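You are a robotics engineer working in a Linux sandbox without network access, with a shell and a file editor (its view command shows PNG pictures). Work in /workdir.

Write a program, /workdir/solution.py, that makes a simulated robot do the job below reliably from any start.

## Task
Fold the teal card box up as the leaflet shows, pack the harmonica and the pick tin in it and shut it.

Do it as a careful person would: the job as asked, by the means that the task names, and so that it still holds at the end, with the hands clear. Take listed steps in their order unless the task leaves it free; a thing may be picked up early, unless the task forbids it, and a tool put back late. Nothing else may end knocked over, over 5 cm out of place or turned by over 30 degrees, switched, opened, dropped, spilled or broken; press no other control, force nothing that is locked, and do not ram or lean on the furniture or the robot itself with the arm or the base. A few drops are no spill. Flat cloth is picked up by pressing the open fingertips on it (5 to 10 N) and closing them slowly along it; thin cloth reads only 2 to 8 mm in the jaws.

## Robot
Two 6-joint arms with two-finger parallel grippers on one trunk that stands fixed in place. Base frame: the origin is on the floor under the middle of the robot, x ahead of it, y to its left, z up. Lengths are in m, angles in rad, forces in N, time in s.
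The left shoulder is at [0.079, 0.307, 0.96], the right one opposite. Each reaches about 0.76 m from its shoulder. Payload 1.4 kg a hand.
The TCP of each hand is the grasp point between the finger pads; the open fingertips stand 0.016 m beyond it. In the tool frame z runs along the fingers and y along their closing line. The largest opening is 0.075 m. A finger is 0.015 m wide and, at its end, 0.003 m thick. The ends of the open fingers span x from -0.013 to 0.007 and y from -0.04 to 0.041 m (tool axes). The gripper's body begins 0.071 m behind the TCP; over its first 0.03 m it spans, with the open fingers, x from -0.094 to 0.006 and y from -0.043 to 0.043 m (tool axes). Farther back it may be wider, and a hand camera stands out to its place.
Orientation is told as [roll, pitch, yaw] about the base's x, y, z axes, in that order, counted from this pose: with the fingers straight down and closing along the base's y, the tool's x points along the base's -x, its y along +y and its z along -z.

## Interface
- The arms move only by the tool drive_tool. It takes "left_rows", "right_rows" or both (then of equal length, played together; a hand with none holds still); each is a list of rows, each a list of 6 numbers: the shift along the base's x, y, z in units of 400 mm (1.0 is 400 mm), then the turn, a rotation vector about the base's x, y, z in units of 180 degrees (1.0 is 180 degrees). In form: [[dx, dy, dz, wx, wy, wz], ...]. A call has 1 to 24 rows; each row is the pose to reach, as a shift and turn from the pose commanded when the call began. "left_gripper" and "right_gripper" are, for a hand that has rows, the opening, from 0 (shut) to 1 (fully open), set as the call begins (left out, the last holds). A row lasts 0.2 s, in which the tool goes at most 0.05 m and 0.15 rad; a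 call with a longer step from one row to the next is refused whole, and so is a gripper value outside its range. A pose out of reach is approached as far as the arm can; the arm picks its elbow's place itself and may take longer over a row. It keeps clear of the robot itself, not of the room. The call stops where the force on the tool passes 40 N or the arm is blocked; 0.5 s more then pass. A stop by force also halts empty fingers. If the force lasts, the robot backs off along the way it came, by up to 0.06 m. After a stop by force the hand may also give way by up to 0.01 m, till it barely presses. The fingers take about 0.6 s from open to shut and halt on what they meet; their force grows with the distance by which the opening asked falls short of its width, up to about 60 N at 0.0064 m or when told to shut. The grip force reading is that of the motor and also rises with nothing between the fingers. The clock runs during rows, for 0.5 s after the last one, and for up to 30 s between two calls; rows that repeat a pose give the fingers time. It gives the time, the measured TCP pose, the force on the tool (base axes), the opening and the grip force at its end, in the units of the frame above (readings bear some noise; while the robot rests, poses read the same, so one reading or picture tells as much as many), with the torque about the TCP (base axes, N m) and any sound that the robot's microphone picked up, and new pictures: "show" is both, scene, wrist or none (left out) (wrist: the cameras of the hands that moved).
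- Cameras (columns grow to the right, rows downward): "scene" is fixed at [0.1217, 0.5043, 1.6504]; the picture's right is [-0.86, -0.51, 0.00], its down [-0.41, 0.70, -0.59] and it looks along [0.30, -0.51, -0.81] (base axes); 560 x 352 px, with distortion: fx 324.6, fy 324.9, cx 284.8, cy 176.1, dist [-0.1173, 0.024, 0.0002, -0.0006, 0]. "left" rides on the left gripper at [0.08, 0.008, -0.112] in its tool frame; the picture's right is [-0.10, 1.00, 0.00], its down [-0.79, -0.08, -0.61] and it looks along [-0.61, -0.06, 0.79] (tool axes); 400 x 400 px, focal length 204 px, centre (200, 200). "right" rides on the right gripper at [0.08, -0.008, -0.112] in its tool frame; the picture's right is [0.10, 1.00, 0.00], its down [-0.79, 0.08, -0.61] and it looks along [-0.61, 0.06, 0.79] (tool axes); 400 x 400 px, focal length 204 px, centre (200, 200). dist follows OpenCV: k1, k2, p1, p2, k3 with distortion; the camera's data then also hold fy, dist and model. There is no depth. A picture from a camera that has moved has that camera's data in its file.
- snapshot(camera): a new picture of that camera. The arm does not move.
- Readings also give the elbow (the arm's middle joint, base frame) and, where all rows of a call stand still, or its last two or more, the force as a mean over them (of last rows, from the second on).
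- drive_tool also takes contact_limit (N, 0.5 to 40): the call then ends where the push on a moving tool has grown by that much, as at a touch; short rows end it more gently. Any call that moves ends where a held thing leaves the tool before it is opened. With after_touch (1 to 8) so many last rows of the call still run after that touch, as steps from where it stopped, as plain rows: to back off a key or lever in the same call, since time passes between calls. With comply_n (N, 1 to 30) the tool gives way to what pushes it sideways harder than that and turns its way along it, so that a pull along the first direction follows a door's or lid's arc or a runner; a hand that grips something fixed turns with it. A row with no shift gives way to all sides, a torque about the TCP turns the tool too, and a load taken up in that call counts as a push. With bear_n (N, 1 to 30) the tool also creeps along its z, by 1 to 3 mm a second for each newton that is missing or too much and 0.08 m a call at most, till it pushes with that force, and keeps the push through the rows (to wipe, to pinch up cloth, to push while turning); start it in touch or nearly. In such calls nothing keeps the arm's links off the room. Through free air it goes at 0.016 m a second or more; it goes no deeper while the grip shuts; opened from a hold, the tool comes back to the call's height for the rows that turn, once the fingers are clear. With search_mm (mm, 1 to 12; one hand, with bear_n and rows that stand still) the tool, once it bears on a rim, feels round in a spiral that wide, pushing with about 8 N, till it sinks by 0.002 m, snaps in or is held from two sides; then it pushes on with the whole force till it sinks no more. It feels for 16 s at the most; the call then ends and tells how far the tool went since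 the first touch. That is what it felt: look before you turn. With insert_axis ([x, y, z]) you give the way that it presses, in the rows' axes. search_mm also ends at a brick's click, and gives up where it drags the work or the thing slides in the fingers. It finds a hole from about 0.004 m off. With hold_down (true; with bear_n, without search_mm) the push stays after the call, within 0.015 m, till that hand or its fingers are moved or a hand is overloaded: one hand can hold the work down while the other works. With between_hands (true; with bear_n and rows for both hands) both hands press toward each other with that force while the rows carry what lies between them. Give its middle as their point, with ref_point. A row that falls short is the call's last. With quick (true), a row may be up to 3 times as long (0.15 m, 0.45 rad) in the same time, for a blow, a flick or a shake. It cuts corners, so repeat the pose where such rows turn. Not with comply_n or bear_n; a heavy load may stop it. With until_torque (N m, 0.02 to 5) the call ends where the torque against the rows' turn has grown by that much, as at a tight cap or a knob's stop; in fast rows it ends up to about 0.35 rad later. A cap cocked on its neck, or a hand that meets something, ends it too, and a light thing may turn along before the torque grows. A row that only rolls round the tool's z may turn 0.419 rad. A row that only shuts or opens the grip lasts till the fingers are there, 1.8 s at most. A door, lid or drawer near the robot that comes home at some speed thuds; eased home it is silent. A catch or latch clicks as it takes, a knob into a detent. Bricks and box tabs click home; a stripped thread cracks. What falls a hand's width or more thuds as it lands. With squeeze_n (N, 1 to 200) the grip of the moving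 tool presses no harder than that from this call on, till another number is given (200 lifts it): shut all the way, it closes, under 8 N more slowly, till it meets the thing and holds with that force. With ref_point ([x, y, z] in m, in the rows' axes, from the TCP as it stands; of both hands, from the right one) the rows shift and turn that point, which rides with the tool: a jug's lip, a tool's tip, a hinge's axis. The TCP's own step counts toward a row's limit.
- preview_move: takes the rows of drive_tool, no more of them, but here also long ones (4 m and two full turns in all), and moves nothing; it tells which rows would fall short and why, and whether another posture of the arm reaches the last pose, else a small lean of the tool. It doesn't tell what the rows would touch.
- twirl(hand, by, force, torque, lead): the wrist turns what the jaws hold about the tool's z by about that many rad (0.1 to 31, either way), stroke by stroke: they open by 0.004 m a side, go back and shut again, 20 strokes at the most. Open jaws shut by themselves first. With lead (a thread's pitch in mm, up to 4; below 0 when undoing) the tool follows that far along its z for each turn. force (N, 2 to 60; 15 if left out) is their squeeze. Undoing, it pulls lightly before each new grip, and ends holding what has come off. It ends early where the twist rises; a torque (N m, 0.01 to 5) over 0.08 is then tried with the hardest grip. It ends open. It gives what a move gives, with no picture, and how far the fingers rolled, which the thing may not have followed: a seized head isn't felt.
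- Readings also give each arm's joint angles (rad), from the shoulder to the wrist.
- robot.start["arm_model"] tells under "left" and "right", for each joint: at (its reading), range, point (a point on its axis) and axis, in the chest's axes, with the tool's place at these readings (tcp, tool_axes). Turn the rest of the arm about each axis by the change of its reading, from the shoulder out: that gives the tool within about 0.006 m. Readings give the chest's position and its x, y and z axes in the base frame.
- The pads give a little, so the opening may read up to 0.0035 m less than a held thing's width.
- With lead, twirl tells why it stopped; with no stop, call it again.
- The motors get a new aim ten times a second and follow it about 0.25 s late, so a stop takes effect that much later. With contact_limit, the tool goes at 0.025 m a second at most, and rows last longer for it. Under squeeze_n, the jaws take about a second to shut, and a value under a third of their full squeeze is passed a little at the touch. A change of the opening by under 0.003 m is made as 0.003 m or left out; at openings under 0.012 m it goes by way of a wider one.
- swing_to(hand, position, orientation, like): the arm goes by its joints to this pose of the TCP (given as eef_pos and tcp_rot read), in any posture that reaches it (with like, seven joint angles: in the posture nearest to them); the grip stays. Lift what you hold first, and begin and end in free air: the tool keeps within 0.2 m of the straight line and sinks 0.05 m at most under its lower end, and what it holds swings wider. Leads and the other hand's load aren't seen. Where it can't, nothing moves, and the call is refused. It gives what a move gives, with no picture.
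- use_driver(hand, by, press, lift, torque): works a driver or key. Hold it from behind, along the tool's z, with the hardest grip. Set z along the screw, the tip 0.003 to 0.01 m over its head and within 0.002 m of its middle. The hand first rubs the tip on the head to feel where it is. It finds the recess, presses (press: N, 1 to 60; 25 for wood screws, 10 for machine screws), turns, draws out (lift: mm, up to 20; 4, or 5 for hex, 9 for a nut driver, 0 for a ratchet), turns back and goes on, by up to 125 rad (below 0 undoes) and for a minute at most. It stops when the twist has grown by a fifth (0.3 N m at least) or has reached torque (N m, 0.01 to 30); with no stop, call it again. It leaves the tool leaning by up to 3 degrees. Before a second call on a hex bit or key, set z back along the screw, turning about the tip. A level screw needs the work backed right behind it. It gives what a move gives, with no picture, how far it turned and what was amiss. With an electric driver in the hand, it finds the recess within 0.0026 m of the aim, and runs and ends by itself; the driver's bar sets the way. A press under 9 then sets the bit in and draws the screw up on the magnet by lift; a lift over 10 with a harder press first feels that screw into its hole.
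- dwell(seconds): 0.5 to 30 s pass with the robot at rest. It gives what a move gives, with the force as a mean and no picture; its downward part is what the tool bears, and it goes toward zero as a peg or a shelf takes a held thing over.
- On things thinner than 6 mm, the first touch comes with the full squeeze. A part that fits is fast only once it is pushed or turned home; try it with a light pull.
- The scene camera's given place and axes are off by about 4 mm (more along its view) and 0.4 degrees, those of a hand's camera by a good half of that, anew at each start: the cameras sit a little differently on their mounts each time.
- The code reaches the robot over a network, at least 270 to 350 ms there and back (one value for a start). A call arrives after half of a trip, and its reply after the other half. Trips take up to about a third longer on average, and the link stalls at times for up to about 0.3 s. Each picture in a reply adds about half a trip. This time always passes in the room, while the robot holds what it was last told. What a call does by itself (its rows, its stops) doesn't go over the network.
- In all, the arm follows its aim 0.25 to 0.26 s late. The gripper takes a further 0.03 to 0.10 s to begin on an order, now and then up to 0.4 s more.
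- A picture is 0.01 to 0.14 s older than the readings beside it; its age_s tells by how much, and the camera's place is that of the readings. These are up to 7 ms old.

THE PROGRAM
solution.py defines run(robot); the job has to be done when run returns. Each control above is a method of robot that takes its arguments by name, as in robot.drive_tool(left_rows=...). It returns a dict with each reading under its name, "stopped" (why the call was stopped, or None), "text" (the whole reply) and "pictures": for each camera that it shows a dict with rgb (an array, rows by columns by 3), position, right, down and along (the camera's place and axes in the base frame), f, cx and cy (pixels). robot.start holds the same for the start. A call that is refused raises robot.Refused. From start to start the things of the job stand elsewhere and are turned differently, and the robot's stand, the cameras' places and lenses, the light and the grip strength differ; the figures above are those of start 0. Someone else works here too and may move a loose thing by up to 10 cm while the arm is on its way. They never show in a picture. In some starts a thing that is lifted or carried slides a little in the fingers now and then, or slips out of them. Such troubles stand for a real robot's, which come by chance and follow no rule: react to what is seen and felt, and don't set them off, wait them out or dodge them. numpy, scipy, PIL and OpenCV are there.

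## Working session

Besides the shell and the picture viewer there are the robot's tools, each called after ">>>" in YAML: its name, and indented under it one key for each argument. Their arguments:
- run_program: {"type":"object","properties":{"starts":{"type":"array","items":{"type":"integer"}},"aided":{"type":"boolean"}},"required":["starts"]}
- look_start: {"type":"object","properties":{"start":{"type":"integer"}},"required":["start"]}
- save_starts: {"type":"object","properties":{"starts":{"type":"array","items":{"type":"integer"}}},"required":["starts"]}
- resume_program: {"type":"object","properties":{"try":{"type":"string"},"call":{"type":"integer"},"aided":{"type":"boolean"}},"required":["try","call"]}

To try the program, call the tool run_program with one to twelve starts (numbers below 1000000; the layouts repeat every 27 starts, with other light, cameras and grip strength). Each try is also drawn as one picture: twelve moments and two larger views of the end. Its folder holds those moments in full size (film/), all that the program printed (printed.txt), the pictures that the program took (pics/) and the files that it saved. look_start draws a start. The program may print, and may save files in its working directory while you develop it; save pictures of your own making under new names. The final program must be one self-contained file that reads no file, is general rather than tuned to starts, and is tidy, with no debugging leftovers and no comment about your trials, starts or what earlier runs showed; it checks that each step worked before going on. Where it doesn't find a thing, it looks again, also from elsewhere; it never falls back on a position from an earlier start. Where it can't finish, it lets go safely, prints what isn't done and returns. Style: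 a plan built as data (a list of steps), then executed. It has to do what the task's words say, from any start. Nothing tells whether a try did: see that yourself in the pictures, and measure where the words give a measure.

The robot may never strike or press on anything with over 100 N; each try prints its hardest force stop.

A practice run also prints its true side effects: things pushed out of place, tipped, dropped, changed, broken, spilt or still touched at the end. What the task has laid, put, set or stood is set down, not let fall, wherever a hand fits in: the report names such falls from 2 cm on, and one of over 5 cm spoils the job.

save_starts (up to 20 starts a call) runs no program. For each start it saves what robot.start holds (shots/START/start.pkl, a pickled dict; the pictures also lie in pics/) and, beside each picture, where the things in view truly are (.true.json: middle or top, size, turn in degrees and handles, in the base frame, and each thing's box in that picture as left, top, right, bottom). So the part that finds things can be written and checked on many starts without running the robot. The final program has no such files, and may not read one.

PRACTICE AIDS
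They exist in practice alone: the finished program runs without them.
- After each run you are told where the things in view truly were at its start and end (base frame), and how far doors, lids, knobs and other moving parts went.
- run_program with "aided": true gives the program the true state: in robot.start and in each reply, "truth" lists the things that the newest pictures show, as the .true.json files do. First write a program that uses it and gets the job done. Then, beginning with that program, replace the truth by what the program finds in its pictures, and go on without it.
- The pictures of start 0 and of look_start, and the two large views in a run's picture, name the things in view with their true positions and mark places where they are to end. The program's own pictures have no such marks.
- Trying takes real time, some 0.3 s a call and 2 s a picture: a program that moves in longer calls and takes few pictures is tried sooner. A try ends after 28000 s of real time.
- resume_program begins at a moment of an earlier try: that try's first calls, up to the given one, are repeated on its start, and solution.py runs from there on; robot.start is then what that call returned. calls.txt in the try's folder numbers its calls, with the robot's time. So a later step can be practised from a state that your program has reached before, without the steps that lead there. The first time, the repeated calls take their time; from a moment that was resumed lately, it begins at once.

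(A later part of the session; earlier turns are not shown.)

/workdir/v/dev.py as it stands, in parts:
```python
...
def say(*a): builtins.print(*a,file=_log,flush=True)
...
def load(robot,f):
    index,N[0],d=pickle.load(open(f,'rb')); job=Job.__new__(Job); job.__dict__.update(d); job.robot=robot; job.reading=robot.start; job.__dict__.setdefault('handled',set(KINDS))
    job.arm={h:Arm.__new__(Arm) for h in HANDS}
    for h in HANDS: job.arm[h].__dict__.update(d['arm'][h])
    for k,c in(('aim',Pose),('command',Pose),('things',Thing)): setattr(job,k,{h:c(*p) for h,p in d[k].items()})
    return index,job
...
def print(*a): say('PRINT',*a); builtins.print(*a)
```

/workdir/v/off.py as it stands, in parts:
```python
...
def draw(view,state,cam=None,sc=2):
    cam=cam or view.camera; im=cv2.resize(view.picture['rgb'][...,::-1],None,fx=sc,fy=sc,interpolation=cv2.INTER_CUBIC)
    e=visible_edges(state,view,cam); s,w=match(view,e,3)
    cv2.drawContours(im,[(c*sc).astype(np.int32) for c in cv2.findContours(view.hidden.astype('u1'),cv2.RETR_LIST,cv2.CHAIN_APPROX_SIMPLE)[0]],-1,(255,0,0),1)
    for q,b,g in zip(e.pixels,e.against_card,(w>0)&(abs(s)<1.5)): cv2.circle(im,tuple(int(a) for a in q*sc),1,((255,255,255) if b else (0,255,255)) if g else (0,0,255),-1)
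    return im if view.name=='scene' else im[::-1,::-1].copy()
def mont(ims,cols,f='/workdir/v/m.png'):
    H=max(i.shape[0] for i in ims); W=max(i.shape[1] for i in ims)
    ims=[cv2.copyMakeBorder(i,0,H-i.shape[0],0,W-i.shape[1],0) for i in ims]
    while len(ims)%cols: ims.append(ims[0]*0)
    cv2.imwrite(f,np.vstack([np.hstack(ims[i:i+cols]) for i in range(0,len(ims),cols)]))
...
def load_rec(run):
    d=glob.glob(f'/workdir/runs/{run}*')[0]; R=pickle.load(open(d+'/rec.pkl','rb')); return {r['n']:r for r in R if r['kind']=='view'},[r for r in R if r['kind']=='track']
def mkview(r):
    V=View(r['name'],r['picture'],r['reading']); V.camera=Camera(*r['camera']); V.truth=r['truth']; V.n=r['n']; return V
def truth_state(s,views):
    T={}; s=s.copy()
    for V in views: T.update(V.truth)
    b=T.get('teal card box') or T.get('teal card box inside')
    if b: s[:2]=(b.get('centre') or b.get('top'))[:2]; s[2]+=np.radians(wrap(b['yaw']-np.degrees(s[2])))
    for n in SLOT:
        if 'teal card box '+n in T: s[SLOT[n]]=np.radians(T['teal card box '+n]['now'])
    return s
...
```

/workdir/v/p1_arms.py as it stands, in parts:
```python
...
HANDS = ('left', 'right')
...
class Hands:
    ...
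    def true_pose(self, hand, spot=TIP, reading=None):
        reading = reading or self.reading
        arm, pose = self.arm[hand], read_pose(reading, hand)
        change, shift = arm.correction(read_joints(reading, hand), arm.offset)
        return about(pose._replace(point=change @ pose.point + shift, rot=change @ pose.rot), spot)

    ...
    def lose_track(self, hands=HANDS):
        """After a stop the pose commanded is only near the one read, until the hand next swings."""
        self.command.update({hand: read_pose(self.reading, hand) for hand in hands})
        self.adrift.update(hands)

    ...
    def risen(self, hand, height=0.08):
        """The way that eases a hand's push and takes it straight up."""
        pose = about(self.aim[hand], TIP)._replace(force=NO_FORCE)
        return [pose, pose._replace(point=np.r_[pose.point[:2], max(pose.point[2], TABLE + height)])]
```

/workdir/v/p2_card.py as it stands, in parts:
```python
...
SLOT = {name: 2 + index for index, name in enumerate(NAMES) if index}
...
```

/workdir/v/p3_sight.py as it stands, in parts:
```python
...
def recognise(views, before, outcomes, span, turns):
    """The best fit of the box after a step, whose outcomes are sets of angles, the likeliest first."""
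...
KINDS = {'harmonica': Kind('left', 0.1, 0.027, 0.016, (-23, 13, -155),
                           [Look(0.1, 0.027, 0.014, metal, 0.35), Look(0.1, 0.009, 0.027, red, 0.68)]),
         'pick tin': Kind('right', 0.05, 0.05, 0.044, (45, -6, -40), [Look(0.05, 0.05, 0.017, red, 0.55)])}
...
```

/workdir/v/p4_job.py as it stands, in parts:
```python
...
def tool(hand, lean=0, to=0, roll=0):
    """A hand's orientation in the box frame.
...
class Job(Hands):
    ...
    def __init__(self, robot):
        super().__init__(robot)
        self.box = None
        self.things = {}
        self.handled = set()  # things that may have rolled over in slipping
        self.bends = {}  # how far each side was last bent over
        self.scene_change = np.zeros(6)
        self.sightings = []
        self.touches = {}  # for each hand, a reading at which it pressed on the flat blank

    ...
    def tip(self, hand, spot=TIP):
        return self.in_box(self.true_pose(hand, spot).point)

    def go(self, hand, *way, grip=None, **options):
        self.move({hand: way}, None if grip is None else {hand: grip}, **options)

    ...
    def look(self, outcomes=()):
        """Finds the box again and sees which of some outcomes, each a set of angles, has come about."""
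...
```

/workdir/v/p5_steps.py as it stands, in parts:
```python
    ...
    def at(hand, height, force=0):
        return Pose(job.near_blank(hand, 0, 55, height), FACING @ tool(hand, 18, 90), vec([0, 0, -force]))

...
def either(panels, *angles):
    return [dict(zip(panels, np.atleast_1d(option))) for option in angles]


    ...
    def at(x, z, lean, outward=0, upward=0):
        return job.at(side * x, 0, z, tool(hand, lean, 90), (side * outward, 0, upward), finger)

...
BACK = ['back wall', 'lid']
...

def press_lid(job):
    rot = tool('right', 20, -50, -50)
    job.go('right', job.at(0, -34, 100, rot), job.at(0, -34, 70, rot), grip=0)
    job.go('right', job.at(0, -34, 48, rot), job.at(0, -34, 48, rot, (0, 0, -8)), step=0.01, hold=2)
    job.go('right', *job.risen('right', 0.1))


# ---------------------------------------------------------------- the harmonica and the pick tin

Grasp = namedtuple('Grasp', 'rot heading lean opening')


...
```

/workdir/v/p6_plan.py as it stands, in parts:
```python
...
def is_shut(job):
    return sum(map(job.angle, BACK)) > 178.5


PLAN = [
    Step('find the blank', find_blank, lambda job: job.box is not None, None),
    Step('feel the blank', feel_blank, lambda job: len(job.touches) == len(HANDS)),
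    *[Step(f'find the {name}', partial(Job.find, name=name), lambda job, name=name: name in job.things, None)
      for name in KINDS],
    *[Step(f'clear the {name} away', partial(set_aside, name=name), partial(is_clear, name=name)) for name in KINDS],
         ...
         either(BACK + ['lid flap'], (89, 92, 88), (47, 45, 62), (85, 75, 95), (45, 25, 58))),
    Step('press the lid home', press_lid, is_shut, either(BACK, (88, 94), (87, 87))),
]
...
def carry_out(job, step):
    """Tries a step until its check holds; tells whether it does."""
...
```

>>> resume_program:
  try: "118_start309"
  call: 301
  aided: true

```text
start 309: the program ran to its end; ended at 677 s after 31 calls; force stops 0; side effects: none; picture: runs/124_start309/film.png
truly, at the start (base frame, m): teal card box middle [0.479, 0.043, 0.751], turned -84.0 degrees; harmonica middle [0.532, 0.288, 0.76], turned 143.0 degrees; teal card box inside top [0.481, 0.043, 0.753], turned -84.0 degrees; pick tin middle [0.534, -0.269, 0.759], turned -92.0 degrees; red plug middle [0.612, -0.441, 0.757], turned 90.0 degrees; red plug middle [0.612, -0.483, 0.757], turned 90.0 degrees; green plug middle [0.612, -0.524, 0.757], turned 90.0 degrees; teal card box left front ear middle [0.386, 0.144, 0.751], turned to -0.0 degrees (shut 90.0, open 0.0); teal card box right front ear middle [0.408, -0.075, 0.751], turned to -0.0 degrees (shut 90.0, open 0.0); teal card box left side middle [0.468, 0.153, 0.751], turned to -0.0 degrees (shut 90.0, open 0.0)
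truly, at the end (base frame, m): teal card box inside top [0.391, -0.019, 0.753], turned 0.0 degrees; teal card box wall top middle [0.391, -0.074, 0.799], turned to 87.4 degrees (shut 90.0, open 0.0); teal card box front wall middle [0.391, -0.077, 0.775], turned to 89.4 degrees (shut 90.0, open 0.0); teal card box inner wall middle [0.391, -0.07, 0.776], turned to 91.7 degrees (shut 90.0, open 0.0); teal card box lid middle [0.391, -0.014, 0.795], turned to 96.1 degrees (shut 90.0, open 0.0); teal card box back wall middle [0.391, 0.037, 0.775], turned to 87.5 degrees (shut 90.0, open 0.0); teal card box right side middle [0.477, -0.02, 0.775], turned to 89.9 degrees (shut 90.0, open 0.0); teal card box left side middle [0.304, -0.021, 0.775], turned to 89.9 degrees (shut 90.0, open 0.0); red plug middle [0.612, -0.441, 0.757], turned 90.0 degrees; orange t-shirt middle [0.735, 0.369, 0.784], its own corners (two of the hem, then the upper outer ends) [[0.814, 0.373, 0.751], [0.744, 0.361, 0.751], [0.681, 0.464, 0.751], [0.788, 0.307, 0.751]], the middle of its top edge [0.654, 0.381, 0.76], 17% lying open
truly, parts that move: teal card box left front ear turns from 90 (shut) to 0 (open) degrees: -0 at the start, -15.1 to 149.1 on the way, 89.6 at the end; teal card box right front ear turns from 90 (shut) to 0 (open) degrees: -0 at the start, -19.5 to 147.9 on the way, 89.6 at the end; teal card box left side turns from 90 (shut) to 0 (open) degrees: -0 at the start, -0 to 141.7 on the way, 89.9 at the end; teal card box left back ear turns from 90 (shut) to 0 (open) degrees: 0 at the start, -15.1 to 149.6 on the way, 89.3 at the end; teal card box front wall turns from 90 (shut) to 0 (open) degrees: -0 at the start, -0 to 92.5 on the way, 89.4 at the end; teal card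 box wall top turns from 90 (shut) to 0 (open) degrees: -0 at the start, -0.1 to 98.5 on the way, 87.4 at the end; teal card box inner wall turns from 90 (shut) to 0 (open) degrees: -0 at the start, -0 to 109.4 on the way, 91.7 at the end; teal card box back wall turns from 90 (shut) to 0 (open) degrees: -0 at the start, -0.7 to 90.5 on the way, 87.5 at the end
```

```bash
cd /workdir; cat runs/124_start309/log.txt
```

```text
   spy {'lid flap': 90.8, 'front wall': 89.4, 'lid': 87.4, 'back wall': 86.8, 'right lid wing': 92.1, 'left lid wing': 87.5} [0.392, -0.02, 0.751] [0.433, -0.03, 0.762] [0.392, -0.065, 0.79]
#298 626s l 58,90,180 aim 59,91,180 f 0,0,0 w0.0 | r -1,-88,180 aim 1,-90,180 f 0,0,0 w0.0 | 
#299 626s swing l 445,70,931 
#300 628s swing r 384,-111,930 
   TRUE (392,-20,0.0) rs=89 rfe=90 lfe=90 rbe=89 fw=89 wt=87 iw=92 bw=87 l=87 lf=91 rlw=92 llw=88  
   err (-7.1,-3.7,-0.6) rbe-3 lf-3 llw+8 [2.8s] share 0.97
sum 173.8982587361424
#303 633s r 2,-33,72 aim -0,-34,70 f 0,0,0 w0.0 | 
#304 636s r -3,-36,45 aim -0,-34,48 f 0,0,-8 w0.0 | 
  !! {'hands': '21@3/4'}
#305 638s r 0,-35,98 aim -0,-34,100 f 0,0,0 w0.0 | 
  !! {'hands': '22@0/7'}
#306 640s l 58,92,181 aim 59,91,180 f 0,0,0 w0.0 | r -0,-89,177 aim 1,-90,180 f 0,0,0 w0.0 | 
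   TRUE (391,-21,0.0) rs=90 rfe=90 lfe=90 rbe=89 fw=89 wt=88 iw=92 bw=88 l=96 lf=84 rlw=92 llw=88  
   err (-7.1,-2.9,-0.8) rbe-3 l-4 lf-9 llw+8 [6.7s] share 0.96
   spy {'front wall': 89.4, 'lid flap': 84.0, 'lid': 95.5, 'back wall': 87.5, 'right lid wing': 91.8, 'left lid wing': 87.8} [0.391, -0.021, 0.751] [0.433, -0.031, 0.762] [0.391, -0.066, 0.774]
sum 177.6176606677447
#311 650s r 0,-34,72 aim 0,-34,70 f 0,0,0 w0.0 | 
#312 653s r -4,-36,45 aim 0,-34,48 f 0,0,-8 w0.0 | 
  !! {'hands': '22@3/4'}
#313 654s r -0,-35,98 aim 0,-34,100 f 0,0,0 w0.0 | 
  !! {'hands': '22@0/7'}
#314 657s l 59,91,181 aim 59,91,180 f 0,0,0 w0.0 | r 0,-90,175 aim 1,-90,180 f 0,0,0 w0.0 | 
   TRUE (391,-21,0.0) rs=90 rfe=90 lfe=90 rbe=89 fw=89 wt=87 iw=92 bw=88 l=96 lf=84 rlw=92 llw=88  
   err (-7.1,-3.0,-0.8) rbe-3 l-5 lf-8 llw+8 [3.2s] share 0.97
   spy {'front wall': 89.4, 'lid flap': 83.5, 'lid': 96.1, 'back wall': 87.5, 'right lid wing': 91.8, 'left lid wing': 87.8} [0.391, -0.021, 0.751] [0.433, -0.031, 0.762] [0.391, -0.066, 0.773]
sum 177.30041796374923
#319 664s r 1,-34,72 aim 0,-34,70 f 0,0,0 w0.0 | 
#320 666s r -4,-36,45 aim 0,-34,48 f 0,0,-8 w0.0 | 
  !! {'hands': '22@3/4'}
#321 668s r -0,-34,98 aim 0,-34,100 f 0,0,0 w0.0 | 
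#322 670s l 59,91,181 aim 59,91,180 f 0,0,0 w0.0 | r 2,-90,180 aim 1,-90,180 f 0,0,0 w0.0 | 
   TRUE (391,-21,-0.0) rs=90 rfe=90 lfe=90 rbe=89 fw=89 wt=87 iw=92 bw=88 l=96 lf=84 rlw=92 llw=88  
   err (-7.3,-2.9,-0.8) rbe-3 l-4 lf+12 llw+8 [4.9s] share 0.94
   spy {'front wall': 89.4, 'lid flap': 83.5, 'lid': 96.1, 'back wall': 87.5, 'right lid wing': 91.8, 'left lid wing': 87.8} [0.391, -0.021, 0.751] [0.433, -0.031, 0.762] [0.391, -0.066, 0.773]
real 94s
```

```bash
cd /workdir; cat v/off.py | head -60
```

```text
import pickle,json,glob,sys,time,os
exec(''.join(open(f).read() for f in sorted(glob.glob('/workdir/v/p[1-6]_*.py'))))
np.set_printoptions(precision=3,suppress=True,linewidth=220)
def shot_truth(s):
    T={}
    for f in glob.glob(f'/workdir/shots/{s}/pics/*.true.json'):
        for t in json.load(open(f))['things']: T[t['name']]=t
    return T
def draw(view,state,cam=None,sc=2):
    cam=cam or view.camera; im=cv2.resize(view.picture['rgb'][...,::-1],None,fx=sc,fy=sc,interpolation=cv2.INTER_CUBIC)
    e=visible_edges(state,view,cam); s,w=match(view,e,3)
    cv2.drawContours(im,[(c*sc).astype(np.int32) for c in cv2.findContours(view.hidden.astype('u1'),cv2.RETR_LIST,cv2.CHAIN_APPROX_SIMPLE)[0]],-1,(255,0,0),1)
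    for q,b,g in zip(e.pixels,e.against_card,(w>0)&(abs(s)<1.5)): cv2.circle(im,tuple(int(a) for a in q*sc),1,((255,255,255) if b else (0,255,255)) if g else (0,0,255),-1)
    return im if view.name=='scene' else im[::-1,::-1].copy()
def mont(ims,cols,f='/workdir/v/m.png'):
    H=max(i.shape[0] for i in ims); W=max(i.shape[1] for i in ims)
    ims=[cv2.copyMakeBorder(i,0,H-i.shape[0],0,W-i.shape[1],0) for i in ims]
    while len(ims)%cols: ims.append(ims[0]*0)
    cv2.imwrite(f,np.vstack([np.hstack(ims[i:i+cols]) for i in range(0,len(ims),cols)]))
def label(im,t): cv2.putText(im,str(t),(3,14),0,.5,(0,255,255),1); return im
def load_rec(run):
    d=glob.glob(f'/workdir/runs/{run}*')[0]; R=pickle.load(open(d+'/rec.pkl','rb')); return {r['n']:r for r in R if r['kind']=='view'},[r for r in R if r['kind']=='track']
def mkview(r):
    V=View(r['name'],r['picture'],r['reading']); V.camera=Camera(*r['camera']); V.truth=r['truth']; V.n=r['n']; return V
def truth_state(s,views):
    T={}; s=s.copy()
    for V in views: T.update(V.truth)
    b=T.get('teal card box') or T.get('teal card box inside')
    if b: s[:2]=(b.get('centre') or b.get('top'))[:2]; s[2]+=np.radians(wrap(b['yaw']-np.degrees(s[2])))
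    for n in SLOT:
        if 'teal card box '+n in T: s[SLOT[n]]=np.radians(T['teal card box '+n]['now'])
    return s
def short(n): return ''.join(w[0] for w in n.split())
def show_state(s): return f'({s[0]*1e3:.0f},{s[1]*1e3:.0f},{np.degrees(s[2]):.1f}) '+' '.join(f'{short(n)}={np.degrees(s[SLOT[n]]):.0f}' for n in SLOT if abs(s[SLOT[n]])>.03)
```

```bash
cd /workdir; cat > v/t23.py <<'E'
exec(open('/workdir/v/off.py').read())
ims=[]
for run in ('123','124'):
    V,T=load_rec(run)
    for t in T:
        views=[mkview(V[n]) for n in t['ns']]; s=truth_state(t['prior'],views)
        out=[]
        for oc in (either(BACK,(88,94),(87,87)),either(BACK+['lid flap'],(87.5,96,84)),either(BACK+['lid flap'],(87.5,95,85),(87,87,91)),either(BACK + ['lid flap'], (89, 92, 88), (85, 75, 95))):
            r=recognise(views,t['prior'],oc,.05,range(-12,13,3)); out.append(f"{np.degrees(r.state[SLOT['back wall']]):.1f}+{np.degrees(r.state[SLOT['lid']]):.1f}={np.degrees(r.state[SLOT['back wall']]+r.state[SLOT['lid']]):.1f} m{r.merit:.0f}")
        print(run,t['ns'],f"true {np.degrees(s[SLOT['back wall']]+s[SLOT['lid']]):.1f}",' | '.join(out))
        if run=='124' and t['ns'][0]<312: ims+=[draw(v,r.state,c)[150:650] for v,c in zip(views,r.cameras)]
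mont(ims,2)
E
python3 v/t23.py
```

```text
123 [294, 295] true 181.6 88.5+93.3=181.7 m275 | 86.9+93.6=180.5 m303 | 86.6+93.9=180.5 m317 | 86.5+94.0=180.5 m326
123 [314, 315] true 183.6 85.5+91.8=177.3 m193 | 85.6+91.7=177.3 m193 | 85.5+91.7=177.2 m194 | 85.5+91.7=177.3 m193
124 [301, 302] true 174.2 87.7+86.1=173.8 m310 | 87.4+86.5=173.9 m317 | 87.7+86.1=173.8 m326 | 87.4+86.5=173.9 m317
124 [307, 308] true 183.0 85.8+91.8=177.6 m231 | 85.8+91.8=177.7 m234 | 85.9+91.8=177.6 m228 | 86.3+95.6=181.8 m247
124 [315, 316] true 183.6 85.7+91.6=177.3 m202 | 85.7+91.6=177.3 m201 | 85.7+91.6=177.3 m202 | 85.9+96.4=182.3 m210
124 [323, 324] true 183.6 85.8+91.7=177.5 m171 | 85.8+91.8=177.6 m179 | 85.8+91.7=177.5 m190 | 85.8+96.4=182.3 m207
```

View /workdir/v/m.png

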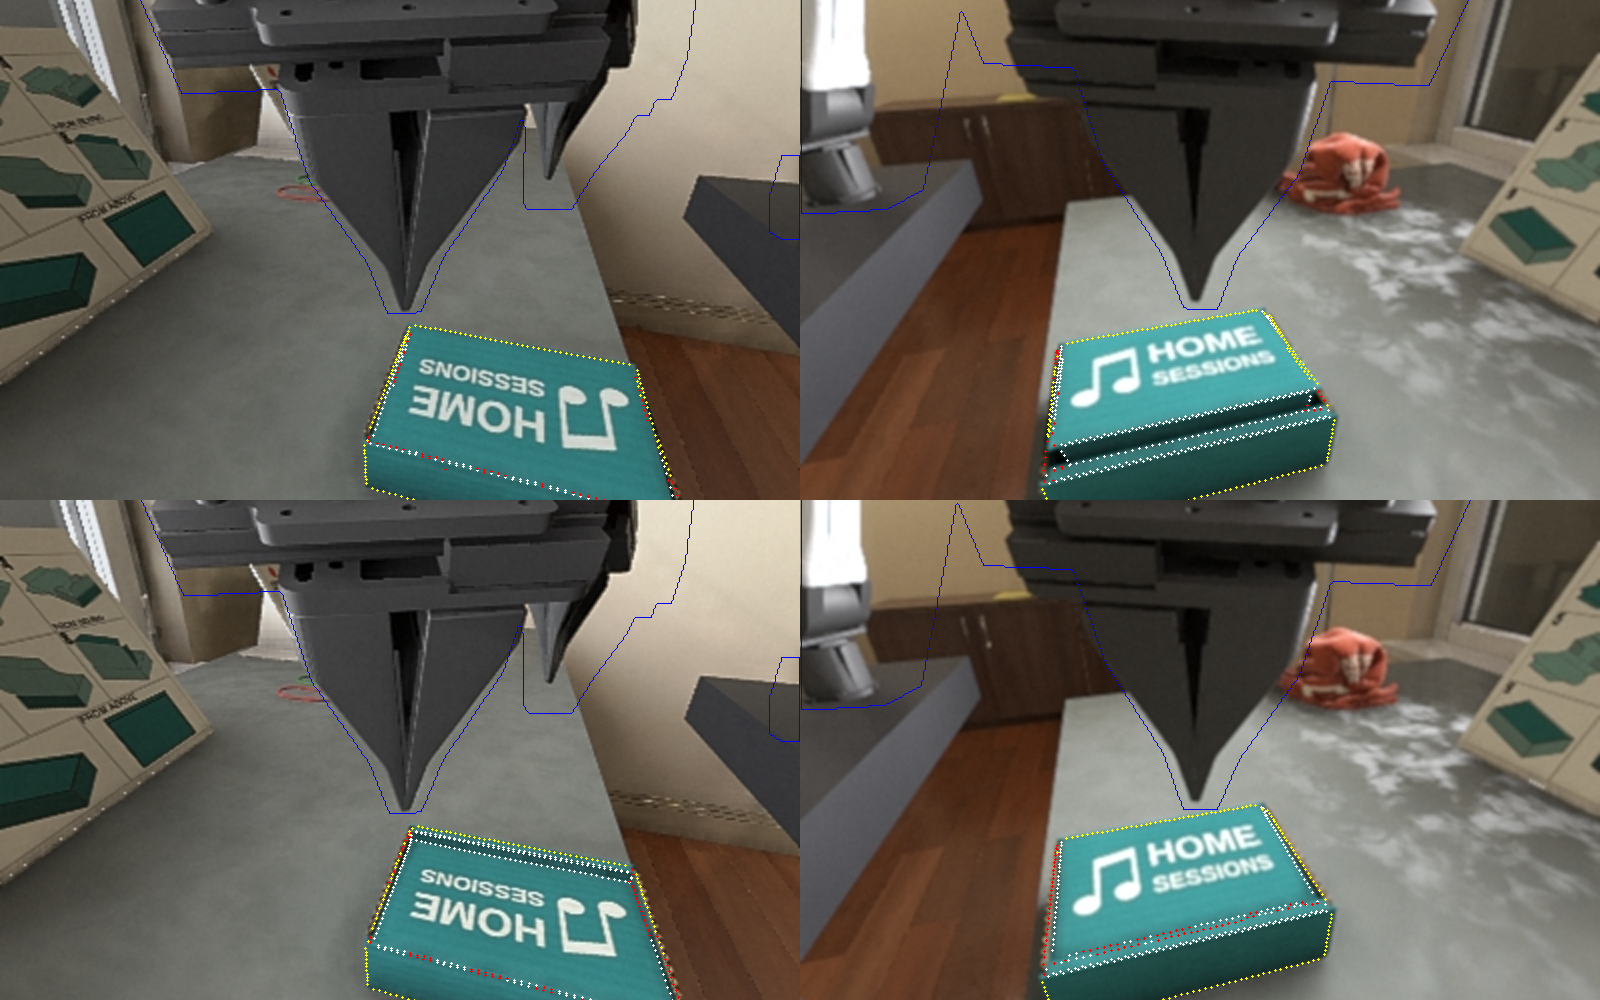

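```bash
cd /workdir; rm -f v/exp.py; python3 - <<'E'
s=open('v/p5_steps.py').read()
old="""def press_lid(job):
    rot = tool('right', 20, -50, -50)
    job.go('right', job.at(0, -34, 100, rot), job.at(0, -34, 70, rot), grip=0)
    job.go('right', job.at(0, -34, 48, rot), job.at(0, -34, 48, rot, (0, 0, -8)), step=0.01, hold=2)
    job.go('right', *job.risen('right', 0.1))
"""
new="""def press_lid(job):
    \"\"\"Presses on the lid's front, no harder than needed to get it down to the rim.\"\"\"
    rot = tool('right', 20, -50, -50)
    job.go('right', job.at(0, -34, 100, rot), job.at(0, -34, 70, rot), grip=0)
    for force in (2, 5, 10):
        job.go('right', job.at(0, -34, 48, rot, (0, 0, -force)), step=0.01, hold=2)
        job.lid_felt_down = job.tip('right')[2] < 49
        if job.lid_felt_down:
            break
    job.go('right', *job.risen('right', 0.1))
"""
assert s.count(old)==1
open('v/p5_steps.py','w').write(s.replace(old,new))
s=open('v/p6_plan.py').read()
old="""    return sum(map(job.angle, BACK)) > 178.5
"""
new="""    \"\"\"A lid that is pressed down lies a little within the walls, where pictures show it less exactly.\"\"\"
    return sum(map(job.angle, BACK)) > (176 if job.lid_felt_down else 178.5)
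"""
assert s.count(old)==1
s=s.replace(old,new).replace("either(BACK, (88, 94), (87, 87))","either(BACK + ['lid flap'], (89, 92, 88), (87, 87, 91))")
open('v/p6_plan.py','w').write(s)
s=open('v/p4_job.py').read()
old="""        self.scene_change = np.zeros(6)
"""
new="""        self.lid_felt_down = False
        self.scene_change = np.zeros(6)
"""
assert s.count(old)==1
open('v/p4_job.py','w').write(s.replace(old,new))
s=open('v/dev.py').read()
s=s.replace("job.__dict__.setdefault('handled',set(KINDS))","job.__dict__.setdefault('handled',set(KINDS)); job.__dict__.setdefault('lid_felt_down',False)")
open('v/dev.py','w').write(s)
E
cat > v/exp.py <<'E'

def test(job):
    job.lose_track(); job.aim={h:job.true_pose(h) for h in HANDS}
    job.look(PLAN[-2].outcomes)
    say('sum',sum(map(job.angle,BACK)))
    say(carry_out(job,PLAN[-1]),sum(map(job.angle,BACK)),job.lid_felt_down)
E
v/mk "resume='/workdir/runs/119_start309/state_295.pkl',only=test"
```

```text
(no output)
```

>>> resume_program:
  try: "118_start309"
  call: 301
  aided: true

```text
start 309: the program ran to its end; ended at 641 s after 12 calls; force stops 0; side effects: none; picture: runs/125_start309/film.png
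truly, at the start (base frame, m): teal card box middle [0.479, 0.043, 0.751], turned -84.0 degrees; harmonica middle [0.532, 0.288, 0.76], turned 143.0 degrees; teal card box inside top [0.481, 0.043, 0.753], turned -84.0 degrees; pick tin middle [0.534, -0.269, 0.759], turned -92.0 degrees; red plug middle [0.612, -0.441, 0.757], turned 90.0 degrees; red plug middle [0.612, -0.483, 0.757], turned 90.0 degrees; green plug middle [0.612, -0.524, 0.757], turned 90.0 degrees; teal card box left front ear middle [0.386, 0.144, 0.751], turned to -0.0 degrees (shut 90.0, open 0.0); teal card box right front ear middle [0.408, -0.075, 0.751], turned to -0.0 degrees (shut 90.0, open 0.0); teal card box left side middle [0.468, 0.153, 0.751], turned to -0.0 degrees (shut 90.0, open 0.0)
truly, at the end (base frame, m): teal card box wall top middle [0.392, -0.073, 0.799], turned to 87.2 degrees (shut 90.0, open 0.0); teal card box front wall middle [0.392, -0.077, 0.775], turned to 89.4 degrees (shut 90.0, open 0.0); teal card box inner wall middle [0.392, -0.07, 0.776], turned to 91.9 degrees (shut 90.0, open 0.0); teal card box lid middle [0.392, -0.013, 0.796], turned to 95.7 degrees (shut 90.0, open 0.0); teal card box back wall middle [0.391, 0.038, 0.775], turned to 87.5 degrees (shut 90.0, open 0.0); teal card box right side middle [0.478, -0.019, 0.775], turned to 89.8 degrees (shut 90.0, open 0.0); teal card box left side middle [0.305, -0.02, 0.775], turned to 89.8 degrees (shut 90.0, open 0.0); red plug middle [0.612, -0.441, 0.757], turned 90.0 degrees; orange t-shirt middle [0.735, 0.369, 0.784], its own corners (two of the hem, then the upper outer ends) [[0.814, 0.373, 0.751], [0.744, 0.361, 0.751], [0.681, 0.464, 0.751], [0.788, 0.307, 0.751]], the middle of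 its top edge [0.654, 0.381, 0.76], 17% lying open
truly, parts that move: teal card box left front ear turns from 90 (shut) to 0 (open) degrees: -0 at the start, -0 to -0 on the way, -0 at the end; teal card box right front ear turns from 90 (shut) to 0 (open) degrees: -0 at the start, -0 to -0 on the way, -0 at the end; teal card box left side turns from 90 (shut) to 0 (open) degrees: -0 at the start, -0 to 89.8 on the way, 89.8 at the end; teal card box wall top turns from 90 (shut) to 0 (open) degrees: 87.2 at the start, 87.2 to 87.2 on the way, 87.2 at the end; teal card box lid flap turns from 90 (shut) to 0 (open) degrees: 90.8 at the start, 83.9 to 90.8 on the way, 83.9 at the end; teal card box front wall turns from 90 (shut) to 0 (open) degrees: 89.4 at the start, 89.4 to 89.4 on the way, 89.4 at the end; teal card box lid turns from 90 (shut) to 0 (open) degrees: 87.4 at the start, 87.4 to 95.7 on the way, 95.7 at the end; teal card box back wall turns from 90 (shut) to 0 (open) degrees: 86.8 at the start, 86.8 to 87.7 on the way, 87.5 at the end
```

```bash
cd /workdir; cat runs/125_start309/log.txt; rm -f v/exp.py; cat v/p[1-6]_*.py > solution.py; awk 'length>120' solution.py; python3 -m py_compile solution.py; cp solution.py v/final_126.py
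```

```text
#296 624s l 59,91,181 aim 59,91,180 f 0,0,0 w0.0 | r 0,-89,180 aim 1,-90,180 f 0,0,0 w0.0 | 
#297 626s swing l 444,69,931 
#298 627s swing r 384,-110,930 
   TRUE (385,-24,-0.7) rs=89 ls=89 fw=89 wt=87 bw=87 l=87 lf=91 llw=88  NOBOX
   err (0.0,0.0,0.0) llw+8 [2.8s] share 0.97
sum 173.86413465495866
#301 632s r 1,-34,72 aim 0,-34,70 f 0,0,0 w0.0 | 
#302 634s r -1,-36,50 aim 0,-34,48 f 0,0,-2 w0.0 | 
#303 636s r -2,-36,47 aim 0,-34,48 f 0,0,-5 w0.0 | 
  !! {'hands': '22@2/3'}
#304 637s r 1,-34,98 aim 0,-34,100 f 0,0,0 w0.0 | 
  !! {'hands': '21@0/7'}
#305 640s l 58,92,181 aim 59,91,180 f 0,0,0 w0.0 | r 0,-90,178 aim 1,-90,180 f 0,0,0 w0.0 | 
   TRUE (385,-24,-0.6) rs=90 ls=90 fw=89 wt=87 iw=92 bw=88 l=96 lf=84 llw=88  NOBOX
   err (0.0,0.0,0.0) lf+4 llw+7 [3.0s] share 0.91
True 182.06338009671657 True
real 29s
```

>>> run_program:
  starts: [324,326,329,331,334,336,338,340,343,345,348,350]
  aided: false

```text
start 324: the program ran to its end; ended at 663 s after 313 calls; force stops 0; side effects: none; picture: runs/126_start324/film.png
truly, at the start (base frame, m): teal card box middle [0.449, -0.129, 0.751], turned -131.0 degrees; harmonica middle [0.522, 0.126, 0.76], turned -89.0 degrees; teal card box inside top [0.451, -0.13, 0.753], turned -131.0 degrees; pick tin middle [0.477, -0.379, 0.759], turned -96.0 degrees; teal card box right back ear middle [0.438, -0.264, 0.751], turned to 0.0 degrees (shut 90.0, open 0.0); teal card box right side middle [0.377, -0.212, 0.751], turned to -0.0 degrees (shut 90.0, open 0.0); teal card box right lid wing middle [0.504, -0.307, 0.751], turned to 0.0 degrees (shut 90.0, open 0.0)
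truly, at the end (base frame, m): teal card box middle [0.378, -0.035, 0.751], turned 0.0 degrees; teal card box wall top middle [0.377, -0.088, 0.799], turned to 86.6 degrees (shut 90.0, open 0.0); teal card box front wall middle [0.377, -0.092, 0.775], turned to 89.4 degrees (shut 90.0, open 0.0); teal card box lid flap middle [0.378, -0.08, 0.777], turned to 85.8 degrees (shut 90.0, open 0.0); teal card box inner wall middle [0.377, -0.085, 0.776], turned to 92.6 degrees (shut 90.0, open 0.0); teal card box lid middle [0.378, -0.028, 0.797], turned to 93.8 degrees (shut 90.0, open 0.0); teal card box back wall middle [0.378, 0.023, 0.775], turned to 87.4 degrees (shut 90.0, open 0.0); teal card box right side middle [0.465, -0.036, 0.775], turned to 89.4 degrees (shut 90.0, open 0.0); teal card box left side middle [0.291, -0.034, 0.775], turned to 89.4 degrees (shut 90.0, open 0.0); orange t-shirt middle [0.735, 0.269, 0.784], its own corners (two of the hem, then the upper outer ends) [[0.814, 0.273, 0.751], [0.744, 0.261, 0.751], [0.681, 0.364, 0.751], [0.788, 0.207, 0.751]], the middle of its top edge [0.654, 0.281, 0.76], 17% lying open; box leaflet middle [0.844, -0.051, 0.883], turned -92.0 degrees
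truly, parts that move: teal card box right back ear turns from 90 (shut) to 0 (open) degrees: 0 at the start, -24.8 to 149.6 on the way, 89.4 at the end; teal card box right side turns from 90 (shut) to 0 (open) degrees: -0 at the start, -0.1 to 145.1 on the way, 89.4 at the end; teal card box right lid wing turns from 90 (shut) to 0 (open) degrees: 0 at the start, 0 to 172 on the way, 92.6 at the end; teal card box left front ear turns from 90 (shut) to 0 (open) degrees: -0 at the start, -21.9 to 148.2 on the way, 89.6 at the end; teal card box inner wall turns from 90 (shut) to 0 (open) degrees: -0 at the start, -0 to 108.1 on the way, 92.6 at the end; teal card box wall top turns from 90 (shut) to 0 (open) degrees: -0 at the start, -0 to 97 on the way, 86.6 at the end; teal card box left side turns from 90 (shut) to 0 (open) degrees: -0 at the start, -0 to 144 on the way, 89.4 at the end; teal card box front wall turns from 90 (shut) to 0 (open) degrees: -0 at the start, -0 to 92.1 on the way, 89.4 at the end
The box is folded, packed and shut.

start 326: the program ran to its end; ended at 671 s after 311 calls; force stops 0; side effects: none; picture: runs/126_start326/film.png
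truly, at the start (base frame, m): teal card box middle [0.443, -0.044, 0.751], turned -142.0 degrees; harmonica middle [0.459, 0.218, 0.76], turned 85.0 degrees; teal card box inside top [0.444, -0.046, 0.753], turned -142.0 degrees; pick tin middle [0.456, -0.331, 0.759], turned -96.0 degrees; teal card box right back ear middle [0.405, -0.175, 0.751], turned to 0.0 degrees (shut 90.0, open 0.0); teal card box right lid wing middle [0.461, -0.23, 0.751], turned to 0.0 degrees (shut 90.0, open 0.0); teal card box right side middle [0.356, -0.112, 0.751], turned to -0.0 degrees (shut 90.0, open 0.0); teal card box back wall middle [0.492, -0.108, 0.751], turned to -0.0 degrees (shut 90.0, open 0.0); teal card box lid middle [0.538, -0.167, 0.751], turned to -0.0 degrees (shut 90.0, open 0.0); teal card box right front ear middle [0.305, -0.046, 0.751], turned to -0.0 degrees (shut 90.0, open 0.0); teal card box lid flap middle [0.581, -0.223, 0.751], turned to 0.0 degrees (shut 90.0, open 0.0); teal card box front wall middle [0.394, 0.019, 0.751], turned to -0.0 degrees (shut 90.0, open 0.0); teal card box wall top middle [0.377, 0.04, 0.751], turned to -0.0 degrees (shut 90.0, open 0.0); teal card box left lid wing middle [0.618, -0.109, 0.751], turned to 0.0 degrees (shut 90.0, open 0.0); teal card box left back ear middle [0.579, -0.04, 0.751], turned to 0.0 degrees (shut 90.0, open 0.0); teal card box inner wall middle [0.361, 0.061, 0.751], turned to -0.0 degrees (shut 90.0, open 0.0)
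truly, at the end (base frame, m): teal card box wall top middle [0.39, -0.075, 0.799], turned to 86.9 degrees (shut 90.0, open 0.0); teal card box front wall middle [0.39, -0.079, 0.775], turned to 89.4 degrees (shut 90.0, open 0.0); teal card box lid flap middle [0.39, -0.067, 0.778], turned to 86.1 degrees (shut 90.0, open 0.0); teal card box inner wall middle [0.39, -0.072, 0.776], turned to 92.2 degrees (shut 90.0, open 0.0); teal card box lid middle [0.39, -0.015, 0.798], turned to 93.5 degrees (shut 90.0, open 0.0); teal card box back wall middle [0.39, 0.036, 0.775], turned to 87.4 degrees (shut 90.0, open 0.0); teal card box right side middle [0.477, -0.022, 0.775], turned to 89.4 degrees (shut 90.0, open 0.0); teal card box left lid wing middle [0.309, -0.017, 0.781], turned to 93.4 degrees (shut 90.0, open 0.0); teal card box left side middle [0.304, -0.022, 0.775], turned to 89.4 degrees (shut 90.0, open 0.0); orange t-shirt middle [0.685, 0.319, 0.784], its own corners (two of the hem, then the upper outer ends) [[0.764, 0.323, 0.751], [0.694, 0.311, 0.751], [0.631, 0.414, 0.751], [0.738, 0.257, 0.751]], the middle of its top edge [0.604, 0.331, 0.76], 17% lying open; box leaflet middle [0.807, -0.211, 0.883], turned -97.0 degrees
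truly, parts that move: teal card box right back ear turns from 90 (shut) to 0 (open) degrees: 0 at the start, -17.5 to 149.3 on the way, 89.4 at the end; teal card box right lid wing turns from 90 (shut) to 0 (open) degrees: 0 at the start, 0 to 172 on the way, 93.8 at the end; teal card box right side turns from 90 (shut) to 0 (open) degrees: -0 at the start, -0.1 to 142.4 on the way, 89.4 at the end; teal card box back wall turns from 90 (shut) to 0 (open) degrees: -0 at the start, -0.4 to 90.5 on the way, 87.4 at the end; teal card box lid turns from 90 (shut) to 0 (open) degrees: -0 at the start, -0.2 to 93.6 on the way, 93.5 at the end; teal card box right front ear turns from 90 (shut) to 0 (open) degrees: -0 at the start, -17.5 to 145.2 on the way, 89.6 at the end; teal card box lid flap turns from 90 (shut) to 0 (open) degrees: 0 at the start, 0 to 113 on the way, 86.1 at the end; teal card box front wall turns from 90 (shut) to 0 (open) degrees: -0 at the start, -0 to 92.8 on the way, 89.4 at the end
The box is folded, packed and shut.

start 329: the program ran to its end; ended at 710 s after 323 calls; force stops 0; side effects: none; picture: runs/126_start329/film.png
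truly, at the start (base frame, m): teal card box middle [0.468, 0.054, 0.751], turned -102.0 degrees; harmonica middle [0.468, 0.341, 0.76], turned 11.0 degrees; teal card box inside top [0.469, 0.054, 0.753], turned -102.0 degrees; pick tin middle [0.517, -0.163, 0.759], turned -116.0 degrees; green plug middle [0.612, -0.424, 0.757], turned 90.0 degrees; red plug middle [0.612, -0.383, 0.757], turned 90.0 degrees; green plug middle [0.612, -0.466, 0.757], turned 90.0 degrees; teal card box left front ear middle [0.41, 0.179, 0.751], turned to -0.0 degrees (shut 90.0, open 0.0); red plug middle [0.612, -0.341, 0.757], turned 90.0 degrees
truly, at the end (base frame, m): teal card box wall top middle [0.397, -0.076, 0.799], turned to 87.7 degrees (shut 90.0, open 0.0); teal card box front wall middle [0.397, -0.079, 0.775], turned to 89.4 degrees (shut 90.0, open 0.0); teal card box inner wall middle [0.397, -0.072, 0.776], turned to 91.4 degrees (shut 90.0, open 0.0); teal card box lid flap middle [0.397, -0.068, 0.777], turned to 85.6 degrees (shut 90.0, open 0.0); teal card box lid middle [0.397, -0.015, 0.797], turned to 94.0 degrees (shut 90.0, open 0.0); teal card box back wall middle [0.397, 0.035, 0.775], turned to 87.4 degrees (shut 90.0, open 0.0); teal card box right side middle [0.484, -0.022, 0.775], turned to 89.6 degrees (shut 90.0, open 0.0); teal card box left side middle [0.31, -0.022, 0.775], turned to 89.5 degrees (shut 90.0, open 0.0); red plug middle [0.612, -0.341, 0.757], turned 90.0 degrees; red plug middle [0.612, -0.383, 0.757], turned 90.0 degrees; green plug middle [0.612, -0.424, 0.757], turned 90.0 degrees
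truly, parts that move: teal card box left front ear turns from 90 (shut) to 0 (open) degrees: -0 at the start, -22.4 to 148.9 on the way, 89.6 at the end; teal card box left side turns from 90 (shut) to 0 (open) degrees: -0 at the start, -0 to 144.2 on the way, 89.5 at the end; teal card box front wall turns from 90 (shut) to 0 (open) degrees: -0 at the start, -0 to 92.3 on the way, 89.4 at the end; teal card box wall top turns from 90 (shut) to 0 (open) degrees: -0 at the start, -0.1 to 98.2 on the way, 87.7 at the end; teal card box inner wall turns from 90 (shut) to 0 (open) degrees: -0 at the start, -0 to 107.9 on the way, 91.4 at the end; teal card box left back ear turns from 90 (shut) to 0 (open) degrees: 0 at the start, -22.4 to 149.9 on the way, 89.4 at the end; teal card box back wall turns from 90 (shut) to 0 (open) degrees: -0 at the start, -0.2 to 90.5 on the way, 87.4 at the end; teal card box right front ear turns from 90 (shut) to 0 (open) degrees: -0 at the start, -17.8 to 144.6 on the way, 89.6 at the end
The box is folded, packed and shut.

start 331: the program ran to its end; ended at 668 s after 303 calls; force stops 0; side effects: none; picture: runs/126_start331/film.png
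truly, at the start (base frame, m): teal card box middle [0.435, -0.025, 0.751], turned -65.0 degrees; harmonica middle [0.367, 0.22, 0.76], turned 78.0 degrees; teal card box inside top [0.437, -0.025, 0.753], turned -65.0 degrees; pick tin middle [0.408, -0.298, 0.759], turned -80.0 degrees; teal card box left front ear middle [0.314, 0.04, 0.751], turned to -0.0 degrees (shut 90.0, open 0.0); teal card box left side middle [0.389, 0.075, 0.751], turned to -0.0 degrees (shut 90.0, open 0.0); teal card box wall top middle [0.338, -0.071, 0.751], turned to -0.0 degrees (shut 90.0, open 0.0); teal card box inner wall middle [0.314, -0.082, 0.751], turned to -0.0 degrees (shut 90.0, open 0.0); teal card box front wall middle [0.362, -0.059, 0.751], turned to -0.0 degrees (shut 90.0, open 0.0); teal card box left back ear middle [0.461, 0.108, 0.751], turned to 0.0 degrees (shut 90.0, open 0.0); teal card box back wall middle [0.508, 0.009, 0.751], turned to -0.0 degrees (shut 90.0, open 0.0); red plug middle [0.512, -0.491, 0.757], turned 90.0 degrees; red plug middle [0.512, -0.533, 0.757], turned 90.0 degrees; teal card box left lid wing middle [0.536, 0.131, 0.751], turned to 0.0 degrees (shut 90.0, open 0.0); teal card box right front ear middle [0.407, -0.16, 0.751], turned to -0.0 degrees (shut 90.0, open 0.0); green plug middle [0.512, -0.574, 0.757], turned 90.0 degrees
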